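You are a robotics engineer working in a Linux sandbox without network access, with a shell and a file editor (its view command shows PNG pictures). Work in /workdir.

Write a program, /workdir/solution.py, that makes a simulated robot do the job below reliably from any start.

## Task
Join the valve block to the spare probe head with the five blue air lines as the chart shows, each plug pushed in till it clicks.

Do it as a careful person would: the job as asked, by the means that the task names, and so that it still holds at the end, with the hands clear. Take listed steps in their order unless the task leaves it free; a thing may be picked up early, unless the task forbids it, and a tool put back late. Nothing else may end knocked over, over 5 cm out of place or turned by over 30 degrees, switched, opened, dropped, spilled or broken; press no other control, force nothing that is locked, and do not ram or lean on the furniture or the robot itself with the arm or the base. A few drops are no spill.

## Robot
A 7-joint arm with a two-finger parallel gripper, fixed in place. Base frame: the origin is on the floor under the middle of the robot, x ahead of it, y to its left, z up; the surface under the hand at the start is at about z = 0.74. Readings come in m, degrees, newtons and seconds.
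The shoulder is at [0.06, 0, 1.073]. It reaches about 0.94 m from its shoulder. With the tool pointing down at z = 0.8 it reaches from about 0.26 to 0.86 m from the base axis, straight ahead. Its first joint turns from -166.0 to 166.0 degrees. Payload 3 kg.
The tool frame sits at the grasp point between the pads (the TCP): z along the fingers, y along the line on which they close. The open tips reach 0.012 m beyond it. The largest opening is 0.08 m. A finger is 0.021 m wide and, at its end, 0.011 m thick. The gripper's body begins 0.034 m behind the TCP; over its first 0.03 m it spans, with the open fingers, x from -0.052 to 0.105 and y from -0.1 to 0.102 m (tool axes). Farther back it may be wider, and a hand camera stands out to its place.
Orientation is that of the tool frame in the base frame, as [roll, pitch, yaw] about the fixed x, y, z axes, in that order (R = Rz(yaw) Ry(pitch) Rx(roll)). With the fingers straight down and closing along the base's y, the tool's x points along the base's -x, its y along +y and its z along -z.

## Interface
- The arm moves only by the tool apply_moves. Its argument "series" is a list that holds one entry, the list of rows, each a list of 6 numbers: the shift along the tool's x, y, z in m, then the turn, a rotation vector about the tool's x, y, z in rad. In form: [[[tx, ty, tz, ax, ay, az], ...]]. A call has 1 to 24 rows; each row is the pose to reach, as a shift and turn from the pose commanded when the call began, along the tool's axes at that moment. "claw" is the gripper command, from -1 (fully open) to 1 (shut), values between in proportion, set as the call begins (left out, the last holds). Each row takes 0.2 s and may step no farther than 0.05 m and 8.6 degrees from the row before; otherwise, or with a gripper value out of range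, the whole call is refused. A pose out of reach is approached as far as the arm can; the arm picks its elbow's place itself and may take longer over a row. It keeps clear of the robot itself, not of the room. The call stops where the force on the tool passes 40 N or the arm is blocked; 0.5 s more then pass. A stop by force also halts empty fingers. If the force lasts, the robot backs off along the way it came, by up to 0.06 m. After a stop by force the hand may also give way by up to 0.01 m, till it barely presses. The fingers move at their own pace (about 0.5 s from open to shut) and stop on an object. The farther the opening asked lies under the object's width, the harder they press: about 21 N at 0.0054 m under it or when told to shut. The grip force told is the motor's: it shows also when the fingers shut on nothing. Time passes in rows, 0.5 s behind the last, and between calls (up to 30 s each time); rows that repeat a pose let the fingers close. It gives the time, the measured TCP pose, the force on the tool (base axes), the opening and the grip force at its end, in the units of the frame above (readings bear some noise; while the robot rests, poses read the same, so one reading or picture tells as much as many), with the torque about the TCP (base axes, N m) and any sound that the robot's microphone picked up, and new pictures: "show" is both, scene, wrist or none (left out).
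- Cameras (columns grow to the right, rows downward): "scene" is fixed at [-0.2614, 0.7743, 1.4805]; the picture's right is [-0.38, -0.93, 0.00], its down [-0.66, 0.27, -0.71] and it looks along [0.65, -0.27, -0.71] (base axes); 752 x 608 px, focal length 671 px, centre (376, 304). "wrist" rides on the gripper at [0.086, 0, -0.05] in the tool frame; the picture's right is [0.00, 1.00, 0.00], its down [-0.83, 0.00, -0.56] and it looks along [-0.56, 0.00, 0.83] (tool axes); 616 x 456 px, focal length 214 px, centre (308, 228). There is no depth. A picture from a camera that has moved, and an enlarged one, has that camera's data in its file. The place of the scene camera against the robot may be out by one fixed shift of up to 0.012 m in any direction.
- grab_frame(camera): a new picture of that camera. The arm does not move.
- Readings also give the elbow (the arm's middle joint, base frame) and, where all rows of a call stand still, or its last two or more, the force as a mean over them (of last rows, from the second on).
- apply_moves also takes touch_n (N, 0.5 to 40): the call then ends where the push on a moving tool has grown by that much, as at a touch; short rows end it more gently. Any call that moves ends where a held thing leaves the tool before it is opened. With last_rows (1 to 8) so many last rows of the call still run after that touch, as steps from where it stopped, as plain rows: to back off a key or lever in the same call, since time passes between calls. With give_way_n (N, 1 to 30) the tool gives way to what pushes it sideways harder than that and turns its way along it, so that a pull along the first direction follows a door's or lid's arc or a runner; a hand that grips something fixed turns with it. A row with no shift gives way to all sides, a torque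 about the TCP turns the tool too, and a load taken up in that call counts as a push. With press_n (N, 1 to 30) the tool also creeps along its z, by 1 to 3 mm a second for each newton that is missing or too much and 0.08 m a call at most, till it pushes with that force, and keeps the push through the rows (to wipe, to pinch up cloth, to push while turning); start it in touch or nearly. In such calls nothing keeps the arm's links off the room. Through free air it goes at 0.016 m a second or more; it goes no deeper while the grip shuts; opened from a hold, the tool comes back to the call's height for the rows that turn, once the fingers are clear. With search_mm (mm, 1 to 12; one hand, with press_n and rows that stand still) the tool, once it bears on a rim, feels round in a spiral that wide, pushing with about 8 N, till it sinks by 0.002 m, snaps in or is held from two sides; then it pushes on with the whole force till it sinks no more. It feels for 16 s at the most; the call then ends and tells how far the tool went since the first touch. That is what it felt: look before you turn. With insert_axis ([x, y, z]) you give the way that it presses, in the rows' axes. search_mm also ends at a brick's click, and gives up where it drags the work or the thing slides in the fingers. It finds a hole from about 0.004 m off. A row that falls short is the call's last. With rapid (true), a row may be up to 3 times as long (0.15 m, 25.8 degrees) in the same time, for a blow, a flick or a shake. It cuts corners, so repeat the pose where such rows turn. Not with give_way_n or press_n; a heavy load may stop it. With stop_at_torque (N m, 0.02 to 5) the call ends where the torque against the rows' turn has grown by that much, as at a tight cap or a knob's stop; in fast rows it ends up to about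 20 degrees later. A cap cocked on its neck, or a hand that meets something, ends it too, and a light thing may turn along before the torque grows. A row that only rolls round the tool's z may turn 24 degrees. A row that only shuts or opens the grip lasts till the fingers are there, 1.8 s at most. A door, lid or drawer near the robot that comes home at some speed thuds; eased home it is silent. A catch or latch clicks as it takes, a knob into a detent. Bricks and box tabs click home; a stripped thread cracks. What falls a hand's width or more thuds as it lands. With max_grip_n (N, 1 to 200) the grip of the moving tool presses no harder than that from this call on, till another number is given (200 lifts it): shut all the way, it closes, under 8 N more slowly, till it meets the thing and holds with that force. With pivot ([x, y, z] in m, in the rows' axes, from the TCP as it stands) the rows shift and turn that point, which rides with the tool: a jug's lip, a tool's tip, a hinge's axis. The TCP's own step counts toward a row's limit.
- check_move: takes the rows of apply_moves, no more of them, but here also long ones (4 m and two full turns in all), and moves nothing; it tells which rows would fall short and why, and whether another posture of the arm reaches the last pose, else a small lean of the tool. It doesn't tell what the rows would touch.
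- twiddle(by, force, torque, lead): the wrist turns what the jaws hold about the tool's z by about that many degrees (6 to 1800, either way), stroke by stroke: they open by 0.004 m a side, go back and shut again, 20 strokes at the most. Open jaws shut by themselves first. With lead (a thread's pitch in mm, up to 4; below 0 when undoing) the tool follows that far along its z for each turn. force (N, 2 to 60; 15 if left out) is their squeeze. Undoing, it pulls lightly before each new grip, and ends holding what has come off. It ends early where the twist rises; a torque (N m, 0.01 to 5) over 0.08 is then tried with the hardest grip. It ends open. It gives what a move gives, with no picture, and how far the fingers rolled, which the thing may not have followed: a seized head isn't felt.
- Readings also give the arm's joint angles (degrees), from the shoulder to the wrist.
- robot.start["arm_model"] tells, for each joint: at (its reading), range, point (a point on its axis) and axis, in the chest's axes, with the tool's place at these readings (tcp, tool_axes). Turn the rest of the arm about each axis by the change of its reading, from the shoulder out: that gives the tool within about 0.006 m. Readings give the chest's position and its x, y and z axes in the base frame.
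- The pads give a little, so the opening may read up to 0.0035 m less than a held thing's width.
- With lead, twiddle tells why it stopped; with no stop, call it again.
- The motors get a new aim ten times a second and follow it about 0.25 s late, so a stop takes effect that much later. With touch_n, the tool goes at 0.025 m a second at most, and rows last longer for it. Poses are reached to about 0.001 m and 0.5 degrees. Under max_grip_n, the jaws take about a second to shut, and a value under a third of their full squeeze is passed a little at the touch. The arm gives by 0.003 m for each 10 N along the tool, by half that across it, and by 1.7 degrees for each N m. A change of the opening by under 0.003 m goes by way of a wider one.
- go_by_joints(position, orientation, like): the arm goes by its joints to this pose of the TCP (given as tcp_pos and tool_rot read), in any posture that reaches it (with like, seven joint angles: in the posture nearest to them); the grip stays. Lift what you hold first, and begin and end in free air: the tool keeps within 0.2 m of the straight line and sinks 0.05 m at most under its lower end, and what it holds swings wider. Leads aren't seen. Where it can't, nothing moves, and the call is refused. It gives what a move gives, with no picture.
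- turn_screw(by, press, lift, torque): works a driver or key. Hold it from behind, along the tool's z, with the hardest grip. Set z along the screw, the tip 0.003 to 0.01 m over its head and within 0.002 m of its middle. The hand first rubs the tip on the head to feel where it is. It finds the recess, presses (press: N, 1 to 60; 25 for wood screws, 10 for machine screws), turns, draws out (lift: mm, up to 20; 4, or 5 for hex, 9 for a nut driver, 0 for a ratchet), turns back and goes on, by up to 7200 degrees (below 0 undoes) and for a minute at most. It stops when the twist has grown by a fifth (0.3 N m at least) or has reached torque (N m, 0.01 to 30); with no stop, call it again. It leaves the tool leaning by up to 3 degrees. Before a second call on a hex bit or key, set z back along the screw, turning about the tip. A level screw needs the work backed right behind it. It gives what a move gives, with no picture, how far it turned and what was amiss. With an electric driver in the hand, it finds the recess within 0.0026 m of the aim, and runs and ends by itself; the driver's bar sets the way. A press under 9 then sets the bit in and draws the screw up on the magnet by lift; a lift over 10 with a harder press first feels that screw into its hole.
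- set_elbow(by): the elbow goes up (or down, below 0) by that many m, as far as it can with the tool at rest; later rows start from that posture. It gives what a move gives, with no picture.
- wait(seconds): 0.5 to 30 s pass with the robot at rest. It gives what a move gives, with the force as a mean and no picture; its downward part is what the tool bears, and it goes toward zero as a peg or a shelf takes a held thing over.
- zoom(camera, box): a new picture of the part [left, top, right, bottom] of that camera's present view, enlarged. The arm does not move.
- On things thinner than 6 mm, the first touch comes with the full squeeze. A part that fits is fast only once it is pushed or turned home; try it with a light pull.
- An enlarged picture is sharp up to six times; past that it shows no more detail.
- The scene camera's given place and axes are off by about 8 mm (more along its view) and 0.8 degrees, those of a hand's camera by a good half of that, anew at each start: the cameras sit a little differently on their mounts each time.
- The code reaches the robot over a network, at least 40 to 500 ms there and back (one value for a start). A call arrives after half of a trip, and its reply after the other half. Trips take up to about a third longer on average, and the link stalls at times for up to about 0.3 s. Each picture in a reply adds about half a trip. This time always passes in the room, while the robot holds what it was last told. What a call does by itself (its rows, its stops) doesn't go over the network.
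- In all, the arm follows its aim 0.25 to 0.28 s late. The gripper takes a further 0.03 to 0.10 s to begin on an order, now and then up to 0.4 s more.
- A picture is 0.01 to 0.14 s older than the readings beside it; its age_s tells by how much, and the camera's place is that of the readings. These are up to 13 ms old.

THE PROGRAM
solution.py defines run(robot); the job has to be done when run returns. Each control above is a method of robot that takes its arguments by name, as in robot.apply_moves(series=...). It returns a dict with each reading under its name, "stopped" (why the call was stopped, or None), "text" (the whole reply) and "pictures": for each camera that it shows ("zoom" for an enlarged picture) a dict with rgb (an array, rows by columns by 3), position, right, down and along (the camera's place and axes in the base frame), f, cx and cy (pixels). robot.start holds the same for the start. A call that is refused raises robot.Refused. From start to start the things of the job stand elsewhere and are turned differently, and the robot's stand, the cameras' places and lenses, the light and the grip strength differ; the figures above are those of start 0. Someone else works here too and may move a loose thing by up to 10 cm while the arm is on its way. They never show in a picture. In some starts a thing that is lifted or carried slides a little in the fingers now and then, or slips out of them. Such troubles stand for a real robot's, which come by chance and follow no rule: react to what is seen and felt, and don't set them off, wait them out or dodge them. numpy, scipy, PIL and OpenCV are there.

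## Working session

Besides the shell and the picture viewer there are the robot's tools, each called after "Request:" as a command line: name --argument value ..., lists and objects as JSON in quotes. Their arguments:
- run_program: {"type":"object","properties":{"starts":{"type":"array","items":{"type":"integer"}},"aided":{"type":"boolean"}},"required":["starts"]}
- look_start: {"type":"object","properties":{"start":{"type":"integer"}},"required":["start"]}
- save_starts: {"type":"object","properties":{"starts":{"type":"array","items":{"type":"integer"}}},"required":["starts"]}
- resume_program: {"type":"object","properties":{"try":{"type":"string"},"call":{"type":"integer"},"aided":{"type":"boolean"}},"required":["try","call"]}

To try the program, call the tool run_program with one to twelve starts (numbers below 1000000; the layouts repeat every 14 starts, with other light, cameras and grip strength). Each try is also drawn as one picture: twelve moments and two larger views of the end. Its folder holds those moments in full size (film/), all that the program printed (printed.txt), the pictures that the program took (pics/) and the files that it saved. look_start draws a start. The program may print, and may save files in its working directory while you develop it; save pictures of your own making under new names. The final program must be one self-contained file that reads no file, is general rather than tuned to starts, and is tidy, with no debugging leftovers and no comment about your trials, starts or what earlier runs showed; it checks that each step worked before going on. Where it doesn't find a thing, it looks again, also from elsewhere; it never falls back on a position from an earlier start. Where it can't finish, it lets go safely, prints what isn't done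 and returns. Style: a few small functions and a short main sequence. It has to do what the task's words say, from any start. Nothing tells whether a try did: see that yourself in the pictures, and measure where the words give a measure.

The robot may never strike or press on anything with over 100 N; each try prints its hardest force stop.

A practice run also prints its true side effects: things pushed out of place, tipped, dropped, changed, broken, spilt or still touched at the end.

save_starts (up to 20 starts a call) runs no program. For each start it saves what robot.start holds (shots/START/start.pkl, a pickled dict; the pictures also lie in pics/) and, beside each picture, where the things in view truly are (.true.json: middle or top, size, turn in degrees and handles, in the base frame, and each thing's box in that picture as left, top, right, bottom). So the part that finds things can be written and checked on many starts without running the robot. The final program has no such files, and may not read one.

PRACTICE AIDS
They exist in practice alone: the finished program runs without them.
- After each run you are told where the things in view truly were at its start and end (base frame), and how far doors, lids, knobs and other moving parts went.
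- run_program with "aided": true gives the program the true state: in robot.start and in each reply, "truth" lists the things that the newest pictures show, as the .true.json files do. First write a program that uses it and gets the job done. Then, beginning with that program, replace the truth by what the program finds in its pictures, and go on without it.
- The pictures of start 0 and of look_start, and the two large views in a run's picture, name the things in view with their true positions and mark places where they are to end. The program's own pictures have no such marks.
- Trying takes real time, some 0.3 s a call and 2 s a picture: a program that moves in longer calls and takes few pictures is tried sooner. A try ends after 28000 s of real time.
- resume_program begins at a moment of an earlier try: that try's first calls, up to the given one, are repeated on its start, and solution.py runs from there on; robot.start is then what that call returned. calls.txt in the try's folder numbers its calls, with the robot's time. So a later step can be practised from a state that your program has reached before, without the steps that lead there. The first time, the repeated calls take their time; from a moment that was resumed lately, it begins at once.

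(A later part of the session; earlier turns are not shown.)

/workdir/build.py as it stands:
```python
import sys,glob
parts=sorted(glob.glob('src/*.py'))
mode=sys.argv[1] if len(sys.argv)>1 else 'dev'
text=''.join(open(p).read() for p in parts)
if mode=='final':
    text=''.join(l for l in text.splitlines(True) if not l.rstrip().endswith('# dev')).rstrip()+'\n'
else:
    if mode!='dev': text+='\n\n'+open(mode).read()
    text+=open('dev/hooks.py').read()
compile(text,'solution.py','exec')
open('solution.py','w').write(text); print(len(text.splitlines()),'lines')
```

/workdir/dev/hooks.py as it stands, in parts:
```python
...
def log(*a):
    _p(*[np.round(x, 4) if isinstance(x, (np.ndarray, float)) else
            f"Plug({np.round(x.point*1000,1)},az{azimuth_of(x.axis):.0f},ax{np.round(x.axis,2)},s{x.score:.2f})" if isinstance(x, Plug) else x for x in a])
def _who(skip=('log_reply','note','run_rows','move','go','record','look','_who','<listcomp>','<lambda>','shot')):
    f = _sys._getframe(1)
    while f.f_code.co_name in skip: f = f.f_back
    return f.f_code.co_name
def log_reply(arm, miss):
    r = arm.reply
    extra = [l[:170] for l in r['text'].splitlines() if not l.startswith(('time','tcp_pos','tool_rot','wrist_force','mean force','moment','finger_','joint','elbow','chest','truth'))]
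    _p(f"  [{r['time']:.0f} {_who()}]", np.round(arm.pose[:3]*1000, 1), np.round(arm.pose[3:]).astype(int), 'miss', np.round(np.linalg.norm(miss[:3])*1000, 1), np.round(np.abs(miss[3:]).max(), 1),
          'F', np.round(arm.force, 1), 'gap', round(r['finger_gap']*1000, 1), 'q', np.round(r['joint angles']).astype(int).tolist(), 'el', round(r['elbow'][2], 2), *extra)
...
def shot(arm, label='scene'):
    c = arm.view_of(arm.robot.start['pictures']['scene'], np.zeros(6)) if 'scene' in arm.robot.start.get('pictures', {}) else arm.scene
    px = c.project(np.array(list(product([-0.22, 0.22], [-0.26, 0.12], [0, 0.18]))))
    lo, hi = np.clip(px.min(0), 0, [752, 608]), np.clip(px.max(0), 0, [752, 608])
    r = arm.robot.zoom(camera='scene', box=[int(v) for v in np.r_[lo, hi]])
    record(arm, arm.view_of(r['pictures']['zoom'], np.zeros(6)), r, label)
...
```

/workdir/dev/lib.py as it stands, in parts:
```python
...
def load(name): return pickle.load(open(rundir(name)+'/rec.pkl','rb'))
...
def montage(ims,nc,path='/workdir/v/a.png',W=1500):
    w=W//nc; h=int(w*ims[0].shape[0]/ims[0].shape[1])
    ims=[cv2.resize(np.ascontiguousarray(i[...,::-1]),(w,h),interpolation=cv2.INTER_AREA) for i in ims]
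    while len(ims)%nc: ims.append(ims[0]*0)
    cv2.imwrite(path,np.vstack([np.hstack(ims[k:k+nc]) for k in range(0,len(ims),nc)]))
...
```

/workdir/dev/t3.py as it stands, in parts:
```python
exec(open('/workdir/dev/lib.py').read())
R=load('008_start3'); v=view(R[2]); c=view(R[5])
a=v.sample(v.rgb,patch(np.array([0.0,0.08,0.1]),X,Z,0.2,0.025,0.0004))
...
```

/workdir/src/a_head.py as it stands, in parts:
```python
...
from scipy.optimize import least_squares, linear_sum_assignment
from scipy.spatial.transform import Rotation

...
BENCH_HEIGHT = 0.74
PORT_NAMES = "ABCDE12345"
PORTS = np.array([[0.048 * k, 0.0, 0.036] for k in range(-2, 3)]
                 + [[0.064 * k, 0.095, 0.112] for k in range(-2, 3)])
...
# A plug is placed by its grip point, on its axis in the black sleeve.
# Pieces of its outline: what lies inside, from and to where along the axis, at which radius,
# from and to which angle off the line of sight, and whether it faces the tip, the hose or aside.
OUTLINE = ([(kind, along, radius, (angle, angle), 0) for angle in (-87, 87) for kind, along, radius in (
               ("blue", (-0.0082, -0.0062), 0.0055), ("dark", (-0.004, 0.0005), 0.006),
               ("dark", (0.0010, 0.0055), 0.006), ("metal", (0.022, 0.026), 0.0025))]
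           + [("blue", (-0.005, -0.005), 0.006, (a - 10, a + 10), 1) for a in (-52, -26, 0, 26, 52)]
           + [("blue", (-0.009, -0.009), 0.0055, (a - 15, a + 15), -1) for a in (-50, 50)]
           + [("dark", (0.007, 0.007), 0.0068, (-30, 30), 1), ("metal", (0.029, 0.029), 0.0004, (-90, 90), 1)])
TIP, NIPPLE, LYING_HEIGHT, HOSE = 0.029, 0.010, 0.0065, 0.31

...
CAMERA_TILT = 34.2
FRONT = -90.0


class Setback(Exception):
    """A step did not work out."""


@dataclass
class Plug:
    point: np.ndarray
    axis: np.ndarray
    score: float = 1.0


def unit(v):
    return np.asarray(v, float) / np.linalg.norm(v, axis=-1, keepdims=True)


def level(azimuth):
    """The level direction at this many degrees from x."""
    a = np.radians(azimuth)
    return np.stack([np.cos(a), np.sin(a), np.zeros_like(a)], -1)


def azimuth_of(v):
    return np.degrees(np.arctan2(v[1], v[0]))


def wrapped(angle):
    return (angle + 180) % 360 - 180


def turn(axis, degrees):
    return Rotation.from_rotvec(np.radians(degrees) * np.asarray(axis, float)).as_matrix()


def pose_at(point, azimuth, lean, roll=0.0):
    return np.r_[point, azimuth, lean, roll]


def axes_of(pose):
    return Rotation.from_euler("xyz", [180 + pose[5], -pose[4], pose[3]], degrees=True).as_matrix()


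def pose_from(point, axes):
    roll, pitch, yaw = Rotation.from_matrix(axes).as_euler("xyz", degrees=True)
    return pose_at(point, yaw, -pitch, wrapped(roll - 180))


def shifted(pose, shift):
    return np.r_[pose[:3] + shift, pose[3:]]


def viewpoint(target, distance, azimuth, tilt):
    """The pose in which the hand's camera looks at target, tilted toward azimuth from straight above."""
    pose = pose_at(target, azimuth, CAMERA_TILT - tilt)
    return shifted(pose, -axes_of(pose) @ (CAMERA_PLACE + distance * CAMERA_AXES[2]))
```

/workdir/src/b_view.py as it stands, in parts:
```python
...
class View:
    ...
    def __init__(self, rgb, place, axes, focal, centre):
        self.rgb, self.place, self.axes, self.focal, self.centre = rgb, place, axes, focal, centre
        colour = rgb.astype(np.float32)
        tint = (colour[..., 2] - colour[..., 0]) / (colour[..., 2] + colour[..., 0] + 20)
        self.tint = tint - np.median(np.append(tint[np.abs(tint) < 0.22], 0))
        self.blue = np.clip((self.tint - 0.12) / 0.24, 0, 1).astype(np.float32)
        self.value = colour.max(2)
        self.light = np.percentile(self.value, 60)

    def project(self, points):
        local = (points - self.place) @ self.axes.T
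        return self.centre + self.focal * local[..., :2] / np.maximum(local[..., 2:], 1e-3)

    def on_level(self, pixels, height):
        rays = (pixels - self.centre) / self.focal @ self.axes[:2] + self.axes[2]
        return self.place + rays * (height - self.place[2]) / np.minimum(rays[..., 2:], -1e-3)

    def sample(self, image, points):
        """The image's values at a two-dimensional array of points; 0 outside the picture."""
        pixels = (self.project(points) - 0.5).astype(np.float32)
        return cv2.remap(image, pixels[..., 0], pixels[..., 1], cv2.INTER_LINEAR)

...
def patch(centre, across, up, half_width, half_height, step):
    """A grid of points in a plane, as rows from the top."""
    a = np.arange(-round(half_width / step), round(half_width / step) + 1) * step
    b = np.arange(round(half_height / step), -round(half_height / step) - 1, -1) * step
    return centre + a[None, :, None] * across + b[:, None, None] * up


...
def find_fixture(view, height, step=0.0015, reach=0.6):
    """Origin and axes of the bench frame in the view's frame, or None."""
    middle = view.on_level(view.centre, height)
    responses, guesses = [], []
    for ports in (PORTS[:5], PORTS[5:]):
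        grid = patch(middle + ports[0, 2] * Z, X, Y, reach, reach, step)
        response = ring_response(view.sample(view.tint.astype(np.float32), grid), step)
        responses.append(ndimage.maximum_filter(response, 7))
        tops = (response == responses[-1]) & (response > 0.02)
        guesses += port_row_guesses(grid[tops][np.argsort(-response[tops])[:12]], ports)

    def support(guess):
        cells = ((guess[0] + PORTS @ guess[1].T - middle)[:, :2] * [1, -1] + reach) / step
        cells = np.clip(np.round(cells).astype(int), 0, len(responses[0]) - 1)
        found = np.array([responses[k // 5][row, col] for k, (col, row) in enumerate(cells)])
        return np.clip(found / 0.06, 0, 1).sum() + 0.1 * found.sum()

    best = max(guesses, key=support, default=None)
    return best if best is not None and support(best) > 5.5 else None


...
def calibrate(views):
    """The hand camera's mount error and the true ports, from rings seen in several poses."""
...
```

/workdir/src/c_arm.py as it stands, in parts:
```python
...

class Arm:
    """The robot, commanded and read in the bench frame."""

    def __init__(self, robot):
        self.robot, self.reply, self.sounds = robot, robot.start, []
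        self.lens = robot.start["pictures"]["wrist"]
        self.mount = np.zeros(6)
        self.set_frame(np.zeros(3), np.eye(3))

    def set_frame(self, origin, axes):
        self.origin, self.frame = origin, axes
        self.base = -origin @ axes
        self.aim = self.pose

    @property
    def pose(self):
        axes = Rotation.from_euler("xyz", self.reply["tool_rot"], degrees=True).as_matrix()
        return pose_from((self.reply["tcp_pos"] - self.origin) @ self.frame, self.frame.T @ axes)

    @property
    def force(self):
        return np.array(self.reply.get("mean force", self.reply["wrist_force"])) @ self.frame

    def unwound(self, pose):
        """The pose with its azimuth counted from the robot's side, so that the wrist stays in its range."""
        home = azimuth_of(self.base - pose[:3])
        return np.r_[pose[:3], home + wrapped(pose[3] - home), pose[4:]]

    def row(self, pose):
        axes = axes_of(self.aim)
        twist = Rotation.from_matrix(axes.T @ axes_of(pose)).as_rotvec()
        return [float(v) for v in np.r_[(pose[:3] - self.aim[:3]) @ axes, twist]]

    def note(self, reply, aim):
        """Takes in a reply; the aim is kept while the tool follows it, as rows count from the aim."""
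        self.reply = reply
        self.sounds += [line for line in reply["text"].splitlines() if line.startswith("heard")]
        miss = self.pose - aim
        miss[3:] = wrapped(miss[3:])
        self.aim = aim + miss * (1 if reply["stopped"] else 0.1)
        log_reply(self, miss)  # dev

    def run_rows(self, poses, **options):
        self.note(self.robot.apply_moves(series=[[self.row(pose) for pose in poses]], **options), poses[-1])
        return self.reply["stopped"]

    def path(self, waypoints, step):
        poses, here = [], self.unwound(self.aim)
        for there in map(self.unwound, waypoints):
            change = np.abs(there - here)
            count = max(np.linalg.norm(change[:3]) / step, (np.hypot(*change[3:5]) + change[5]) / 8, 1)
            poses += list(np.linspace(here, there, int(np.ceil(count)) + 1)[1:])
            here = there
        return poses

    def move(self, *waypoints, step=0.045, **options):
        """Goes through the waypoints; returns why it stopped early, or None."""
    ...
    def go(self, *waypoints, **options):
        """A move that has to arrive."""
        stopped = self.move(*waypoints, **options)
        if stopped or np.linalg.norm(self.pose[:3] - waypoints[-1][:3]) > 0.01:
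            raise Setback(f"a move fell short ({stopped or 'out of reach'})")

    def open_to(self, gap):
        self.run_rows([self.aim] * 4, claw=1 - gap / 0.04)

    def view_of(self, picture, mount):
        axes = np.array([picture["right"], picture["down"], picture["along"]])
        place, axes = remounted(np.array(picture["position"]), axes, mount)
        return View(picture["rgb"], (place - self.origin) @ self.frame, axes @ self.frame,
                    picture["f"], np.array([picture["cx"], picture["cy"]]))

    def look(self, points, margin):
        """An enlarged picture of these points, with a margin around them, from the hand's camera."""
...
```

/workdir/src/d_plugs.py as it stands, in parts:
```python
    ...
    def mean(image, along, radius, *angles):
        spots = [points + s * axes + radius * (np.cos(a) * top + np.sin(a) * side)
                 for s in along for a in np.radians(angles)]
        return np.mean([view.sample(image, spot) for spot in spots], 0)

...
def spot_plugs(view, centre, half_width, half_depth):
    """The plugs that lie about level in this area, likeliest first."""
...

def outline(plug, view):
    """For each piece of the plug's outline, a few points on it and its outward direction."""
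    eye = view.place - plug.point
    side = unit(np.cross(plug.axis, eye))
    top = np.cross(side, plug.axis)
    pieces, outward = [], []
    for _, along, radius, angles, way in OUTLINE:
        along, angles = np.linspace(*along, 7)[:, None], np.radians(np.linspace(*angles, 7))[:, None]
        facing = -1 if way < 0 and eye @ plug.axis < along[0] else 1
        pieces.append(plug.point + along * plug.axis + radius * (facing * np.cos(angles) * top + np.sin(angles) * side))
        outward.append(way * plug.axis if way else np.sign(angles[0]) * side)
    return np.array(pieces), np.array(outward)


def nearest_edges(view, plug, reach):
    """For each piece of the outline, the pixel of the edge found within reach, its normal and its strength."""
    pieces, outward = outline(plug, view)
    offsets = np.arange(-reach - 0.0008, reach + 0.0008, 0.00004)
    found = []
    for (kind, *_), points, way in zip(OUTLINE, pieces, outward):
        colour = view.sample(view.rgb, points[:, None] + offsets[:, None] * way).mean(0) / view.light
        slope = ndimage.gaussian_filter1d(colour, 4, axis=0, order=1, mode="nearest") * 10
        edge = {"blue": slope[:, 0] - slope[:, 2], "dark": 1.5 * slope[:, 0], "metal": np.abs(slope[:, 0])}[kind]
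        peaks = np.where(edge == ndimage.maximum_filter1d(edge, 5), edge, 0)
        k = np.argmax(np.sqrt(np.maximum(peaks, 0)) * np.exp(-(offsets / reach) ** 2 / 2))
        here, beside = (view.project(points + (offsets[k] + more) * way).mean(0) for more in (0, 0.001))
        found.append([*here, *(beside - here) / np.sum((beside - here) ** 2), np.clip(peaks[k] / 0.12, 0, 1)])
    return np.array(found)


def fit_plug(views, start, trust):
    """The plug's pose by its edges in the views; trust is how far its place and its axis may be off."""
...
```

View /workdir/v/a.png

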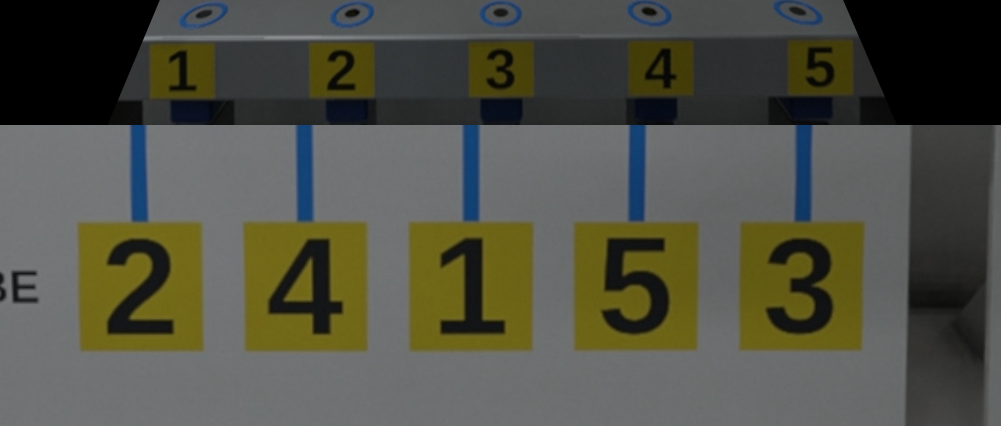

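```bash
cd /workdir && python - <<'E'
s=open('src/a_head.py').read()
a=s.index("# Pieces of its outline"); b=s.index("TIP, NIPPLE")
s=s[:a]+'''# Pieces of its outline: what lies inside, from and to where along the axis, at which radius,
# from and to which angle off the line of sight, and whether it faces the tip (1), the hose (-1) or aside.
OUTLINE = ([(kind, along, radius, (angle, angle), 0) for angle in (-87, 87) for kind, along, radius in (
    ("blue", (-0.0082, -0.0062), 0.0055), ("dark", (-0.004, 0.0005), 0.0059),
    ("dark", (0.0010, 0.0055), 0.0059), ("metal", (0.022, 0.026), 0.0023))]
    + [("blue", (-0.005, -0.005), 0.0059, (a - 10, a + 10), 1) for a in (-52, -26, 0, 26, 52)]
    + [("blue", (-0.0089, -0.0089), 0.0055, (a - 15, a + 15), -1) for a in (-50, 50)]
    + [("dark", (0.0071, 0.0071), 0.0068, (-30, 30), 1), ("metal", (0.0287, 0.0287), 0.0004, (-90, 90), 1)])
'''+s[b:]
s=s.replace("from scipy.spatial.transform","from scipy.spatial import cKDTree\nfrom scipy.spatial.transform")
s=s.replace('''FRONT = -90.0
''','''FRONT = -90.0
OPENING = 0.026

# Boxes by two corners: the fixture, what stands around the mat, and the hand in the tool's axes.
FIXTURE = [((-0.127, -0.018, 0), (0.127, 0.037, 0.036)), ((-0.147, -0.013, 0), (0.147, 0.013, 0.008)),
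           ((-0.183, 0.078, 0), (0.183, 0.112, 0.113)), ((-0.192, 0.068, 0), (0.192, 0.122, 0.006))]
SURROUNDINGS = [((-1, 0.15, 0), (1, 1, 0.08)), ((-1, 0.19, 0), (1, 1, 0.2)), ((-1, 0.24, 0), (1, 1, 1)),
                ((-1, -0.27, 0), (-0.255, 1, 0.036)), ((-1, -0.02, 0), (-0.25, 1, 0.05)),
                ((0.262, -0.27, 0), (1, 1, 0.036)), ((-1, -0.1, 0), (-0.35, 1, 0.2)), ((0.35, -0.27, 0), (1, 1, 0.16))]
HAND = [((-0.024, -0.102, -0.10), (0.024, 0.102, -0.036)), ((0.085, -0.014, -0.08), (0.109, 0.014, -0.047)),
        ((0.0, -0.012, -0.08), (0.09, 0.012, -0.05)), ((-0.052, -0.02, -0.095), (-0.024, 0.02, -0.055)),
        ((-0.045, -0.045, -0.28), (0.045, 0.045, -0.10))]
FINGERS = [((-0.009, 0.013, -0.008), (0.009, 0.025, 0.012)), ((-0.0105, 0.017, -0.036), (0.0105, 0.04, -0.008)),
           ((-0.009, -0.025, -0.008), (0.009, -0.013, 0.012)), ((-0.0105, -0.04, -0.036), (0.0105, -0.017, -0.008))]
''')
open('src/a_head.py','w').write(s)

s=open('src/d_plugs.py').read()
a=s.index('def outline'); b=s.index('def nearest_edges')
s=s[:a]+'''def outline(plug, view):
    """For each piece of the plug's outline, a few points on it and its outward direction."""
    _, along, radius, angles, way = (np.array(column) for column in zip(*OUTLINE))
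    along, angles = np.linspace(*along.T, 7).T, np.radians(np.linspace(*angles.T, 7).T)
    eye = view.place - plug.point
    side = unit(np.cross(plug.axis, eye))
    facing = np.where((way < 0) & (eye @ plug.axis < along[:, 0]), -radius, radius)
    local = np.dstack([along, radius[:, None] * np.sin(angles), facing[:, None] * np.cos(angles)])
    outward = np.where(way[:, None], way[:, None] * plug.axis, np.sign(angles[:, :1]) * side)
    return plug.point + local @ [plug.axis, side, np.cross(side, plug.axis)], outward


'''+s[b:]
open('src/d_plugs.py','w').write(s)

s=open('src/b_view.py').read()
s+='''# ---------------------------------------------------------------- the chart

def digits(view, plane):
    """The digits on the five yellow tiles in this plane, from the left, each as a small picture."""
    colour = view.sample(view.rgb, plane).astype(np.float32)
    yellow = view.sample(view.tint, plane) < -0.28
    tiles, count = ndimage.label(ndimage.binary_fill_holes(ndimage.binary_closing(yellow, np.ones((3, 13)))))
    sizes = np.bincount(tiles.ravel(), minlength=6)[1:]
    largest = np.argsort(-sizes)[:5]
    if count < 5 or sizes[largest[-1]] < 0.4 * sizes[largest[0]]:
        raise Setback("five yellow tiles are not in view")
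    pictures = []
    for k in sorted(largest + 1, key=lambda k: np.nonzero(tiles == k)[1].mean()):
        inside = ndimage.binary_erosion(tiles == k, iterations=2)
        ink = inside & (colour.max(2) < 0.62 * np.percentile(colour[inside, 0], 80))
        rows, cols = np.nonzero(ink)
        scale = 8 / max(rows.std(), 1)
        warp = np.array([[scale, 0, 20 - scale * cols.mean()], [0, scale, 20 - scale * rows.mean()]])
        pictures.append(cv2.GaussianBlur(cv2.warpAffine(ink.astype(np.float32), warp, (40, 40)), (0, 0), 1).ravel())
    return np.array(pictures)


def match_digits(chart, labels):
    """For each of the chart's digits, which of the labels it is."""
    likeness = np.nan_to_num(np.corrcoef(chart, labels)[:5, 5:])
    order = linear_sum_assignment(-likeness)[1]
    log("digits", order + 1, np.round(likeness[range(5), order], 2), np.round(np.sort(likeness, 1)[:, -2], 2))  # dev
    if np.sum(likeness.argmax(1) == order) < 4 or np.median(likeness[range(5), order]) < 0.8:
        raise Setback("the chart's digits are unclear")
    return order


'''
s=s.replace("self.tint = tint - np.median(np.append(tint[np.abs(tint) < 0.22], 0))","self.tint = tint - np.float32(np.median(np.append(tint[np.abs(tint) < 0.22], 0)))")
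s=s.replace("view.tint.astype(np.float32)","view.tint")
open('src/b_view.py','w').write(s)

s=open('src/c_arm.py').read()
s=s.replace('''        self.aim = aim + miss * (1 if reply["stopped"] else 0.1)''','''        self.aim = aim + miss * (1 if self.trouble else 0.1)''')
s=s.replace('''        return self.reply["stopped"]

    def path(self, waypoints, step):''','''        return self.trouble

    def path(self, waypoints, step, angle=8):''').replace("change[5]) / 8, 1)","change[5]) / angle, 1)")
s=s.replace('''    def unwound(''','''    @property
    def trouble(self):
        """Why the last call ended early or fell short, or None."""
        return self.reply["stopped"] or ("out of reach" if "out of reach" in self.reply["text"] else None)

    def unwound(''')
s=s.replace('''        return self.reply["stopped"]

    def go(''','''        return self.trouble

    def reaches(self, *waypoints):
        rows = [self.row(pose) for pose in self.path(waypoints, 1.0, 90)]
        return "fall short" not in self.robot.check_move(series=[rows])["text"]

    def go(''')
s=s.replace('''        stopped = self.move(*waypoints, **options)
        if stopped or np.linalg.norm(self.pose[:3] - waypoints[-1][:3]) > 0.01:
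            raise Setback(f"a move fell short ({stopped or 'out of reach'})")''','''        if self.move(*waypoints, **options) and np.linalg.norm(self.pose[:3] - waypoints[-1][:3]) > 0.004:
            raise Setback(f"a move fell short ({self.trouble})")''')
s=s.replace('''    def open_to(self, gap):
        self.run_rows([self.aim] * 4, claw=1 - gap / 0.04)
''','''    def nudge(self, shift, **options):
        self.run_rows([shifted(self.aim, shift * share) for share in (0.5, 1, 1, 1)], **options)

    def open_to(self, gap):
        self.nudge(0 * Z, claw=claw_for(gap))

    def raise_elbow(self):
        self.note(self.robot.set_elbow(by=0.3), self.aim)

    def heard(self, sound):
        return any(sound in line for line in self.sounds)
''')
s=s.replace('''class Arm:''','''def claw_for(gap):
    return 1 - gap / 0.04


class Arm:''')
open('src/c_arm.py','w').write(s)
s=open('dev/hooks.py').read()
s=s.replace("'chest','truth'))]","'chest','truth','stops so far'))]\n    extra = [l.replace('the force on the tool changed by as much as was asked','touch').split('; the commanded')[0] for l in extra]")
s=s.replace("'run_rows','move'","'run_rows','nudge','open_to','move'")
open('dev/hooks.py','w').write(s)
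E
cat > src/e_room.py <<'E'
# ---------------------------------------------------------------- room for the hand

def box_points(boxes, step):
    return np.array([point for low, high in boxes for point in product(
        *(np.linspace(a, b, 2 + int((b - a) / step)) for a, b in zip(low, high)))])


HAND_POINTS, FINGER_POINTS = box_points(HAND, 0.017), box_points(FINGERS, 0.005)


def distance_to(boxes, points):
    low, high = np.array(boxes).transpose(1, 0, 2)
    return np.linalg.norm(np.maximum(np.maximum(low - points[:, None], points[:, None] - high), 0), axis=2).min()


def hand_room(pose, boxes):
    """How far the hand keeps from the boxes and its body from what lies on the mat."""
    body, fingers = (pose[:3] + points @ axes_of(pose).T for points in (HAND_POINTS, FINGER_POINTS))
    return min(distance_to(boxes, np.vstack([body, fingers])), 3 * (body[:, 2].min() - 0.011))


def finger_room(pose, clutter):
    """How far the open fingers keep from the clutter's points."""
    return cKDTree(clutter).query(pose[:3] + FINGER_POINTS @ axes_of(pose).T)[0].min()


def grasp_of(plug):
    """The leaning grasp from which a quarter turn of the hand stands the plug on its tip."""
    pitch = np.degrees(np.arcsin(plug.axis[2]))
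    pose = pose_at(plug.point, azimuth_of(plug.axis), 45 + np.clip(pitch, -15, 6))
    return above_bench(shifted(pose, 0.0098 * np.cross(plug.axis, unit(np.cross(Z, plug.axis)))))


def other_grasps(plug):
    """Grasps that serve only to move the plug to a better place."""
    for flip, yaw, lean, roll in product((0, 180), (0, -15, 15, -30, 30), (0, -20, 20, 40), (0, -12, 12)):
        pose = pose_at(plug.point + 0.004 * plug.axis, azimuth_of(plug.axis) + flip + yaw, lean, roll)
        yield above_bench(shifted(pose, -0.007 * axes_of(pose)[:, 2]))


def above_bench(pose):
    lowest = pose[2] + (FINGER_POINTS @ axes_of(pose).T)[:, 2].min()
    return shifted(pose, max(0.0019 - lowest, 0) * Z)


def upright(held, tip, azimuth):
    """The pose that holds the plug tip down at this point, with the hand toward azimuth."""
    axes = axes_of(pose_at(tip, azimuth, -45))
    axes = Rotation.align_vectors([-Z], [axes @ held.axis])[0].as_matrix() @ axes
    return pose_from(tip - axes @ (held.point + TIP * held.axis), axes)


def lying(held, place):
    """The pose that lays the held plug down like place."""
    way = np.sign(held.axis[0])
    lean = np.clip(np.degrees(np.arctan2(way * held.axis[2], way * held.axis[0])), -20, 45)
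    pose = pose_at(place.point + 0.002 * Z, azimuth_of(way * place.axis), lean)
    return above_bench(shifted(pose, -axes_of(pose) @ held.point))


# ---------------------------------------------------------------- what lies on the mat

class Survey:
    """The loose plugs and the hoses that some views of the mat show."""
    MIDDLE, REACH = np.array([0.0, -0.10, 0.0]), (0.31, 0.20)

    def __init__(self, views, boxes):
        self.views, self.plugs = views, []
        found = [plug for view in views for plug in spot_plugs(view, self.MIDDLE + LYING_HEIGHT * Z, *self.REACH)
                 if distance_to(boxes, np.linspace(plug.point, view.place, 120)) > 0.003]
        for plug in sorted(found, key=lambda plug: -plug.score):
            if plug.score > 0.25 and all(np.linalg.norm(plug.point - other.point) > 0.011 for other in self.plugs):
                self.plugs.append(plug)
        grid = patch(self.MIDDLE + 0.003 * Z, X, Y, *self.REACH, 0.0015)
        self.hoses = grid[self.blue_at(grid) > 0.6]
        log("survey", *self.plugs)  # dev

    def blue_at(self, points):
        return np.max([view.sample(view.blue, points) for view in self.views], 0)

    def course(self, plug, step=0.004):
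        """The way that the plug's hose takes, as it appears on the level of the mat."""
        start = (plug.point - 0.012 * plug.axis) * [1, 1, 0] + 0.003 * Z
        paths, headings, gains = start[None, None], np.array([azimuth_of(-plug.axis)]), np.zeros(1)
        bends = np.array([-18, -10, -4, 0, 4, 10, 18])
        for k in range(round((HOSE - 0.02) / step)):
            turned = headings[:, None] + bends
            ends = paths[:, -1:] + step * level(turned)
            gained = (gains[:, None] + 0.97 ** k * (self.blue_at(ends) - (bends / 20) ** 2)).ravel()
            order = np.argsort(-gained)
            cells = np.round(np.c_[ends.reshape(-1, 3) / 0.001, turned.ravel() / 5])[order]
            kept = order[np.sort(np.unique(cells, axis=0, return_index=True)[1])[:120]]
            paths = np.concatenate([paths[kept // len(bends)], ends.reshape(-1, 1, 3)[kept]], 1)
            headings, gains = turned.ravel()[kept], gained[kept]
        lost = np.convolve(self.blue_at(paths[:1])[0] < 0.3, np.ones(4), "valid") == 4
        return paths[0, :max(np.argmax(np.append(lost, True)), 1)]

    def leads_to(self, plug, port):
        """Whether the plug's hose runs to the plug that stands in this port."""
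        course = cKDTree(self.course(plug))
        tops = [view.on_level(view.project(port + rise * Z), 0.003) for view in self.views for rise in (0.03, 0.05)]
        return course.query(tops)[0].min() < 0.022

    def clutter(self, but=None, lifted=False):
        """Points on all that lies here, but for this plug and, if it is lifted, its whole line."""
        points = [self.hoses, [[0, 1, 0]]]
        gone = [[0, 0, 1]]
        if but is not None:
            gone = but.point + np.linspace(-0.02, 0, 6)[:, None] * but.axis
            gone = np.vstack([gone, self.course(but)]) if lifted else gone
        for plug in self.plugs:
            if plug is not but and not (lifted and np.linalg.norm(plug.point - gone[-1]) < 0.045):
                side = unit(np.cross(Z, plug.axis))
                points.append(patch(plug.point + 0.008 * plug.axis, plug.axis, side, 0.018, 0.006, 0.003).reshape(-1, 3))
        points[0] = self.hoses[cKDTree(gone).query(self.hoses)[0] > (0.005 if lifted else 0.0075)]
        return np.vstack(points)


E
cat > src/f_setup.py <<'E'
# ---------------------------------------------------------------- getting ready

def find_bench(arm):
    """Sets the arm's frame on the fixture, calibrates the hand's camera there and returns the ports."""
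    found = find_fixture(arm.view_of(arm.robot.start["pictures"]["scene"], np.zeros(6)), BENCH_HEIGHT)
    arm.set_frame(*found)
    middle = PORTS.mean(0)
    arm.move(shifted(arm.pose, max(0.25 - arm.pose[2], 0) * Z), viewpoint(middle, 0.26, FRONT, 30), claw=-1)
    origin, axes = find_fixture(arm.look(PORTS, 0.06), 0.0, reach=0.3)
    arm.set_frame(arm.origin + arm.frame @ origin, arm.frame @ axes)
    views = []
    for azimuth, tilt, distance in ((-135, 25, 0.22), (-90, 48, 0.24), (-45, 25, 0.22), (-90, 18, 0.22)):
        arm.move(viewpoint(middle, distance, azimuth, tilt))
        views.append(arm.look(PORTS, 0.02))
    arm.mount, ports = calibrate(views)
    origin, axes = ports[:5].mean(0) - PORTS[2], turn(Z, azimuth_of(ports[4] - ports[0]))
    arm.set_frame(arm.origin + arm.frame @ origin, arm.frame @ axes)
    return (ports - origin) @ axes


def read_chart(arm):
    """For each valve from the left, the number of the port that the chart gives it."""
    planes = (patch(np.array([0.03, 0.23, 0.197]), X, unit([0, 0.63, 1]), 0.22, 0.06, 0.001),
              patch(np.array([0.0, 0.08, 0.098]), X, Z, 0.16, 0.018, 0.0005))
    arm.move(viewpoint(np.array([0.02, 0.15, 0.14]), 0.32, FRONT, 58))
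    views = [arm.look(plane[::10, ::10].reshape(-1, 3), 0.01) for plane in planes]
    return 5 + match_digits(*map(digits, views, planes))


E
cat > src/g_job.py <<'E'
# ---------------------------------------------------------------- handling a plug

def close_look(arm, plug, grasp):
    """The plug measured from two sides; the hand ends above it."""
    side = unit(np.cross(Z, plug.axis))
    side *= np.sign(side @ (Survey.MIDDLE - 0.05 * Y - plug.point))
    aside = shifted(viewpoint(plug.point, 0.20, grasp[3], 0), 0.07 * side)
    aside[2] += 0.08 * (plug.point[1] > -0.04)
    arm.go(np.r_[aside[:2], 0.22, aside[3:]], aside, claw=claw_for(OPENING))
    views = [arm.look(plug.point + 0.01 * plug.axis, 0.045)]
    arm.go(shifted(grasp, (aside[2] - grasp[2]) * Z), shifted(grasp, 0.05 * Z))
    views.append(arm.look(plug.point + 0.01 * plug.axis, 0.04))
    seen = [spot_plugs(view, plug.point, 0.02, 0.02) for view in views]
    if not all(seen):
        raise Setback("the plug is not where it was seen")
    plug = fit_plug(views, Plug(crossing(views, [found[0].point for found in seen]), seen[1][0].axis), (0.005, 0.15))
    log("close", *[f[0] for f in seen], plug)  # dev
    if plug.score < 0.45 or not 0.002 < plug.point[2] < 0.03:
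        raise Setback("the plug is unclear from close by")
    return plug


def crossing(views, points):
    """Where the views' lines of sight to these points pass closest to each other."""
    across = [np.eye(3) - np.outer(ray, ray) for ray in (unit(p - view.place) for view, p in zip(views, points))]
    return np.linalg.solve(sum(across), sum(a @ p for a, p in zip(across, points)))


def in_hand(arm, held):
    """The held plug as the hand's camera shows it now, in the tool's axes."""
    if not 0.007 < arm.reply["finger_gap"] < 0.016:
        raise Setback("the plug is not in the fingers")
    point, axes = arm.pose[:3], axes_of(arm.pose)
    guess = Plug(point + axes @ held.point, axes @ held.axis)
    view = arm.look(guess.point + 0.008 * guess.axis, 0.029)
    plug = fit_plug([view], guess, (0.004, 0.15))
    return Plug((plug.point - point) @ axes, plug.axis @ axes, plug.score)


def pick_up(arm, plug, grasp):
    """Grips the plug, with the grasp moved to where the plug proves to be; returns it in the tool's axes."""
    direct = np.allclose(grasp, grasp_of(plug))
    true = close_look(arm, plug, grasp)
    grasp = grasp_of(true) if direct else above_bench(shifted(grasp, true.point - plug.point))
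    arm.go(shifted(grasp, 0.009 * Z), step=0.015)
    arm.move(grasp, step=0.0015, touch_n=5)
    arm.open_to(0)
    axes = axes_of(arm.pose)
    held = Plug((true.point - arm.pose[:3]) @ axes * [1, 0, 1], unit(true.axis @ axes * [1, 0, 1]))
    arm.go(shifted(arm.aim, 0.03 * Z), step=0.01)
    log("held", describe(held), "seen", describe(in_hand(arm, held)))  # dev
    if not 0.008 < arm.reply["finger_gap"] < (0.0128 if direct else 0.016):
        raise Setback("the fingers did not close on the plug alone")
    return held


def way_in(held, port, azimuth):
    """The poses by which the plug comes down over the port, and those by which the hand leaves."""
    hover = upright(held, port + 0.012 * Z, azimuth)
    seated = shifted(hover, -0.021 * Z)
    clear = shifted(seated, 0.035 * level(azimuth) + 0.018 * Z)
    away = pose_at(clear[:3] + 0.03 * level(azimuth) + 0.1 * Z, azimuth, -15)
    return [shifted(hover, 0.045 * Z), hover], [seated, clear, away]


def push_home(arm, held, port, azimuth):
    """Feels for the hole and pushes till the plug clicks; returns whether it did."""
    def depth():
        return upright(held, port, azimuth)[2] - arm.pose[2]

    arm.go(upright(held, port + 0.004 * Z, azimuth), step=0.004)
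    arm.sounds.clear()
    arm.move(upright(held, port - NIPPLE * Z, azimuth), step=0.002, touch_n=4)
    if depth() < 0.003:
        down = [float(v) for v in -Z @ axes_of(arm.aim)]
        arm.run_rows([arm.aim] * 6, press_n=12, search_mm=6, insert_axis=down)
    log("found", (arm.pose - upright(held, port, azimuth))[:3] * 1000)  # dev
    if depth() < 0.003:
        return False
    for _ in range(6):
        arm.nudge(-0.004 * Z)
        if arm.force[2] > (7 if arm.heard("snap") else 22):
            break
    log("pushed", (arm.pose - upright(held, port, azimuth))[:3] * 1000)  # dev
    return arm.heard("snap")


def insert(arm, held, port, azimuth):
    """Stands the held plug in the port, pushes it home and lets go."""
    arm.go(*way_in(held, port, azimuth)[0], step=0.02)
    log("held", describe(held), "seen", describe(in_hand(arm, held)))  # dev
    if not push_home(arm, held, port, azimuth):
        shot(arm)  # dev
        arm.move(shifted(arm.aim, 0.04 * Z), step=0.005)
        raise Setback("the plug did not click")
    arm.nudge((arm.force[2] - 2) / 1900 * Z)
    arm.open_to(OPENING)
    leave = way_in(held, port, azimuth)[1]
    arm.move(leave[1], step=0.005, touch_n=5)
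    arm.move(leave[2], step=0.015)


# ---------------------------------------------------------------- the job

class Job:
    def __init__(self, arm, ports):
        self.arm, self.ports, self.filled = arm, ports, set()
        self.held = self.mat = self.tail = self.clutter = None
        self.failed = []

    @property
    def boxes(self):
        return FIXTURE + [(self.ports[k] - [0.008, 0.008, 0], self.ports[k] + [0.008, 0.008, 0.04]) for k in self.filled]

    def survey(self, behind):
        """Looks over the mat, and if asked also behind the valve block."""
        def halves(y, depth):
            return [self.arm.look(patch(np.array([x, y, 0]), X, Y, 0.15, depth, 0.075).reshape(-1, 3), 0.015) for x in (-0.15, 0.15)]

        self.arm.go(viewpoint(np.array([0.0, -0.045, 0.0]), 0.30, FRONT, 18), claw=-1)
        self.arm.raise_elbow()
        views = halves(-0.2, 0.075) + ([] if behind else halves(-0.02, 0.075))
        if behind:
            self.arm.move(viewpoint(np.array([0.0, 0.085, 0.0]), 0.31, FRONT, 22))
            views += halves(-0.02, 0.075)
        return Survey(views, self.boxes)

    def setbacks_at(self, plug):
        return sum(np.linalg.norm(plug.point - point) < 0.01 for point in self.failed)

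    def choose(self, mat, plugs):
        """The plug that is best taken next and a grasp for it; one that lies badly is only moved."""
        boxes, choices = self.boxes + SURROUNDINGS, []
        for plug in plugs:
            clutter, course = mat.clutter(plug), mat.course(plug)
            worth = plug.score + min(len(course), 40) / 20 + 4 * (course[:, 1].max() > 0.01) - 2 * self.setbacks_at(plug)
            worth -= 2 * plug.point[1]
            for k, grasp in enumerate([grasp_of(plug), *other_grasps(plug)]):
                room = hand_room(grasp, boxes)
                if room > 0.004:
                    merit = 50 * min(room, 0.02) + 400 * min(finger_room(grasp, clutter), 0.005)
                    awkward = abs(wrapped(2 * (grasp[3] - azimuth_of(plug.axis)))) / 120 + abs(grasp[5]) / 24
                    choices.append((worth + merit - 2.5 * (k > 0) - awkward, plug, grasp))
                    if k == 0 and merit > 2:
                        break
        for value, plug, grasp in sorted(choices, key=lambda choice: -choice[0])[:40]:
            if self.arm.reaches(np.r_[grasp[:2], 0.22, grasp[3:]], grasp):
                log("choose", plug, grasp, value)  # dev
                return plug, grasp
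        raise Setback("no plug lies where it can be taken")

    def places(self, port):
        """Places for a plug in front of this port and pointing away from it, the clearest first."""
        clutter, rated = cKDTree(self.clutter[:, :2]), []
        for azimuth, radius in product(range(-120, -44, 5), np.arange(0.16, 0.211, 0.005)):
            place = Plug(port * [1, 1, 0] + radius * level(azimuth) + LYING_HEIGHT * Z, level(azimuth))
            if place.point[1] > -0.215 and abs(place.point[0]) < 0.17 and hand_room(grasp_of(place), self.boxes) > 0.02:
                area = patch(place.point + 0.005 * place.axis, place.axis, level(azimuth + 90), 0.005, 0.02, 0.005)
                room = clutter.query(area.reshape(-1, 3)[:, :2])[0].min()
                rated.append((min(room, 0.03) - abs(azimuth + 80) / 4000 - abs(radius - 0.19) / 10, place))
        return [place for _, place in sorted(rated, key=lambda pair: -pair[0])]

    def put_down(self, port):
        """Lays the held plug on a clear place in front of the port, and returns that place."""
        arm = self.arm
        for place in self.places(port)[:40]:
            pose = lying(self.held, place)
            if arm.reaches(shifted(pose, 0.17 * Z), pose):
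                arm.move(shifted(arm.aim, max(0.15 - arm.aim[2], 0) * Z), shifted(pose, 0.17 * Z), shifted(pose, 0.012 * Z), step=0.025)
                arm.move(pose, step=0.002, touch_n=4)
                break
        self.let_go()
        return place

    def let_go(self):
        self.arm.open_to(OPENING)
        self.held = None
        self.arm.move(shifted(self.arm.aim, max(0.2 - self.arm.aim[2], 0.02) * Z), step=0.02)

    def take(self, mat, plugs):
        """Picks up the best of these plugs; returns whether it is held so that it can be pushed in."""
        plug, grasp = self.choose(mat, plugs)
        self.clutter, self.course = mat.clutter(plug, lifted=True), mat.course(plug)
        self.failed.append(plug.point)
        self.held = pick_up(self.arm, plug, grasp)
        self.failed.pop()
        return np.allclose(grasp, grasp_of(plug))

    def plug_valve(self, valve):
        """Takes a free line, lays its far end ready on the mat and pushes its near end into the valve."""
        arm, port = self.arm, self.ports[valve]
        self.mat = self.survey(behind=not self.filled or not self.mat.plugs)
        if not self.take(self.mat, self.mat.plugs):
            self.put_down(self.ports[2])
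            return
        middle = np.clip(self.course.mean(0), [-0.1, -0.18, 0], [0.1, 0.06, 0])
        arm.go(pose_at(middle + 0.25 * Z, arm.aim[3], 45), pose_at([0, -0.15, 0.385], arm.aim[3], 45), step=0.025)
        for self.tail in self.places(port)[:40]:
            out = azimuth_of(self.tail.axis)
            foot = self.tail.point * [1, 1, 0] + 0.018 * self.tail.axis + 0.07 * level(out - 70)
            hang = pose_at(foot + 0.385 * Z, out - 70, 45)
            lay = [shifted(hang, -0.075 * Z), pose_at(foot - 0.1 * self.tail.axis + 0.22 * Z, out - 50, 40),
                   pose_at(port * [1, 1, 0] + 0.05 * level(out - 30) + 0.16 * Z, out - 30, 10)]
            if arm.reaches(hang, *lay, *sum(way_in(self.held, port, out - 30), []), grasp_of(self.tail)):
                break
        else:
            raise Setback("no place for the far end is in reach")
        log("lay", self.tail)  # dev
        arm.go(hang, step=0.02)
        arm.note(arm.robot.wait(seconds=2), arm.aim)
        arm.go(*lay, step=0.02)
        insert(arm, self.held, port, out - 30)
        self.held = None
        self.filled.add(valve)

    def find_tail(self, mat, port):
        """The plug at the far end of the line that stands in this port."""
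        def signs(plug):
            expected = np.linalg.norm(plug.point - self.tail.point) < 0.05 and plug.axis @ self.tail.axis > 0.5
            new = all(np.linalg.norm(plug.point - old.point) > 0.012 or plug.axis @ old.axis < 0.8 for old in self.mat.plugs)
            log("signs", plug, expected, new, mat.leads_to(plug, port))  # dev
            return int(expected) + new + mat.leads_to(plug, port) + 0.1 * plug.score

        near = [plug for plug in mat.plugs if np.linalg.norm(plug.point - port) < HOSE]
        best = max(near, key=signs, default=None)
        if best is None or signs(best) < 2:
            raise Setback("the line's far end is not in view")
        return best

    def plug_probe(self, valve, probe):
        """Takes the far end of the valve's line and pushes it into the probe."""
        arm, port = self.arm, self.ports[probe]
        mat = self.survey(behind=False)
        if not self.take(mat, [self.find_tail(mat, self.ports[valve])]):
            self.tail = self.put_down(self.ports[valve])
            return
        between = (port + self.ports[valve]) / 2 * X - 0.1 * Y + 0.2 * Z
        for azimuth in (FRONT - 15, FRONT - 30, FRONT, FRONT - 45, FRONT + 15):
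            ready = [pose_at(between, azimuth, 25), upright(self.held, port + 0.06 * Z + 0.05 * level(azimuth), azimuth)]
            if arm.reaches(*ready, *sum(way_in(self.held, port, azimuth), [])):
                break
        arm.go(*ready, step=0.025)
        insert(arm, self.held, port, azimuth)
        self.held = None
        self.filled.add(probe)

    def recover(self, valve):
        """Gets the hand empty and clear after a setback."""
        if self.held is not None and 0.007 < self.arm.reply["finger_gap"] < 0.016:
            self.tail = self.put_down(self.ports[valve])
        else:
            self.let_go()

    def join(self, valve, probe):
        for _ in range(7):
            try:
                if valve not in self.filled:
                    self.plug_valve(valve)
                else:
                    self.plug_probe(valve, probe)
            except Setback as why:
                print(f"Line {PORT_NAMES[valve]}-{PORT_NAMES[probe]}: {why}.")
                log("SETBACK", str(why))  # dev
                shot(self.arm)  # dev
                self.recover(valve)
            if probe in self.filled:
                return


def run(robot):
    arm = Arm(robot)
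    job = Job(arm, find_bench(arm))
    chart = read_chart(arm)
    for valve in (4, 3, 2, 1, 0):
        job.join(valve, chart[valve])
        arm.move(pose_at([0, -0.13, 0.3], FRONT, -5)); shot(arm, "done"); arm.look(PORTS, 0.08)  # dev
        if chart[valve] not in job.filled: break  # dev
    arm.move(pose_at([0, -0.13, 0.3], FRONT, 0))
    print("Filled:", "".join(PORT_NAMES[k] for k in sorted(job.filled)))
E
cat >> dev/hooks.py <<'E'
def describe(p):
    pt, ax = p.point, p.axis
    return f"(along {(pt[0]+pt[2])*707:.1f} up {(pt[0]-pt[2])*707:.1f} y {pt[1]*1000:.1f} pitch {np.degrees(np.arctan2(ax[0],ax[2]))-45:.1f} s {p.score:.2f})"
E
python build.py; cat > dev/t4.py <<'E'
exec(open('/workdir/dev/lib.py').read())
R=load('008_start3')
planes = (patch(np.array([0.03, 0.23, 0.197]), X, unit([0, 0.63, 1]), 0.22, 0.06, 0.001), patch(np.array([0.0, 0.08, 0.098]), X, Z, 0.16, 0.018, 0.0005))
print(match_digits(digits(view(R[5]),planes[0]),digits(view(R[2]),planes[1])))
t=time.time(); S=Survey([view(R[i]) for i in (6,7,8,9)],FIXTURE); print(time.time()-t)
class A:
    def reaches(s,*a): return True
J=Job(A(),PORTS); t=time.time(); p,g=J.choose(S,S.plugs); print(time.time()-t)
J.clutter=S.clutter(p,True); t=time.time(); log(*J.places(PORTS[4])[:3],time.time()-t)
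im=np.zeros((420,640,3),np.uint8); px=lambda P:(np.atleast_2d(P)[:,:2]*[1000,-1000]+[320,110]).astype(int)
for x,y in px(S.hoses): im[y,x]=(0,0,255)
for x,y in px(J.clutter):
    if 0<=y<420: im[y,x]=(0,255,255)
for k,q in enumerate(S.plugs): cv2.polylines(im,[px(S.course(q))+[0,k%2*3]],False,(255,k%2*255,0),1)
montage([im],1,W=1000)
E
python dev/t4.py
```

```text
944 lines
digits [2 4 1 5 3] [1.   1.   0.95 0.98 0.99] [0.8  0.6  0.69 0.69 0.8 ]
[1 3 0 4 2]
survey Plug([ 165.  -100.     6.5],az0,ax[1. 0. 0.],s1.00) Plug([ 98.  -77.    6.5],az0,ax[1. 0. 0.],s0.99) Plug([ 188.  -148.     6.5],az-10,ax[ 0.98 -0.17  0.  ],s0.99) Plug([ 181.  -206.     6.5],az0,ax[1. 0. 0.],s0.98) Plug([  90.  -164.     6.5],az0,ax[1. 0. 0.],s0.98) Plug([-223.   -88.     6.5],az180,ax[-1.  0.  0.],s0.74) Plug([-232.  -168.     6.5],az180,ax[-1.  0.  0.],s0.72) Plug([-139.  -201.     6.5],az180,ax[-1.  0.  0.],s0.67) Plug([-154.  -108.     6.5],az180,ax[-1.  0.  0.],s0.66) Plug([-26.   58.    6.5],az100,ax[-0.17  0.98  0.  ],s0.50)
1.4119408130645752
choose Plug([ 188.  -148.     6.5],az-10,ax[ 0.98 -0.17  0.  ],s0.99) [  0.188   -0.148    0.0167 -10.      45.       0.    ] 10.281
5.097070932388306
Plug([ 128.1 -182.2    6.5],az-80,ax[ 0.17 -0.98  0.  ],s1.00) Plug([ 143.9 -178.7    6.5],az-75,ax[ 0.26 -0.97  0.  ],s1.00) Plug([ 159.3 -173.8    6.5],az-70,ax[ 0.34 -0.94  0.  ],s1.00) 0.248
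```

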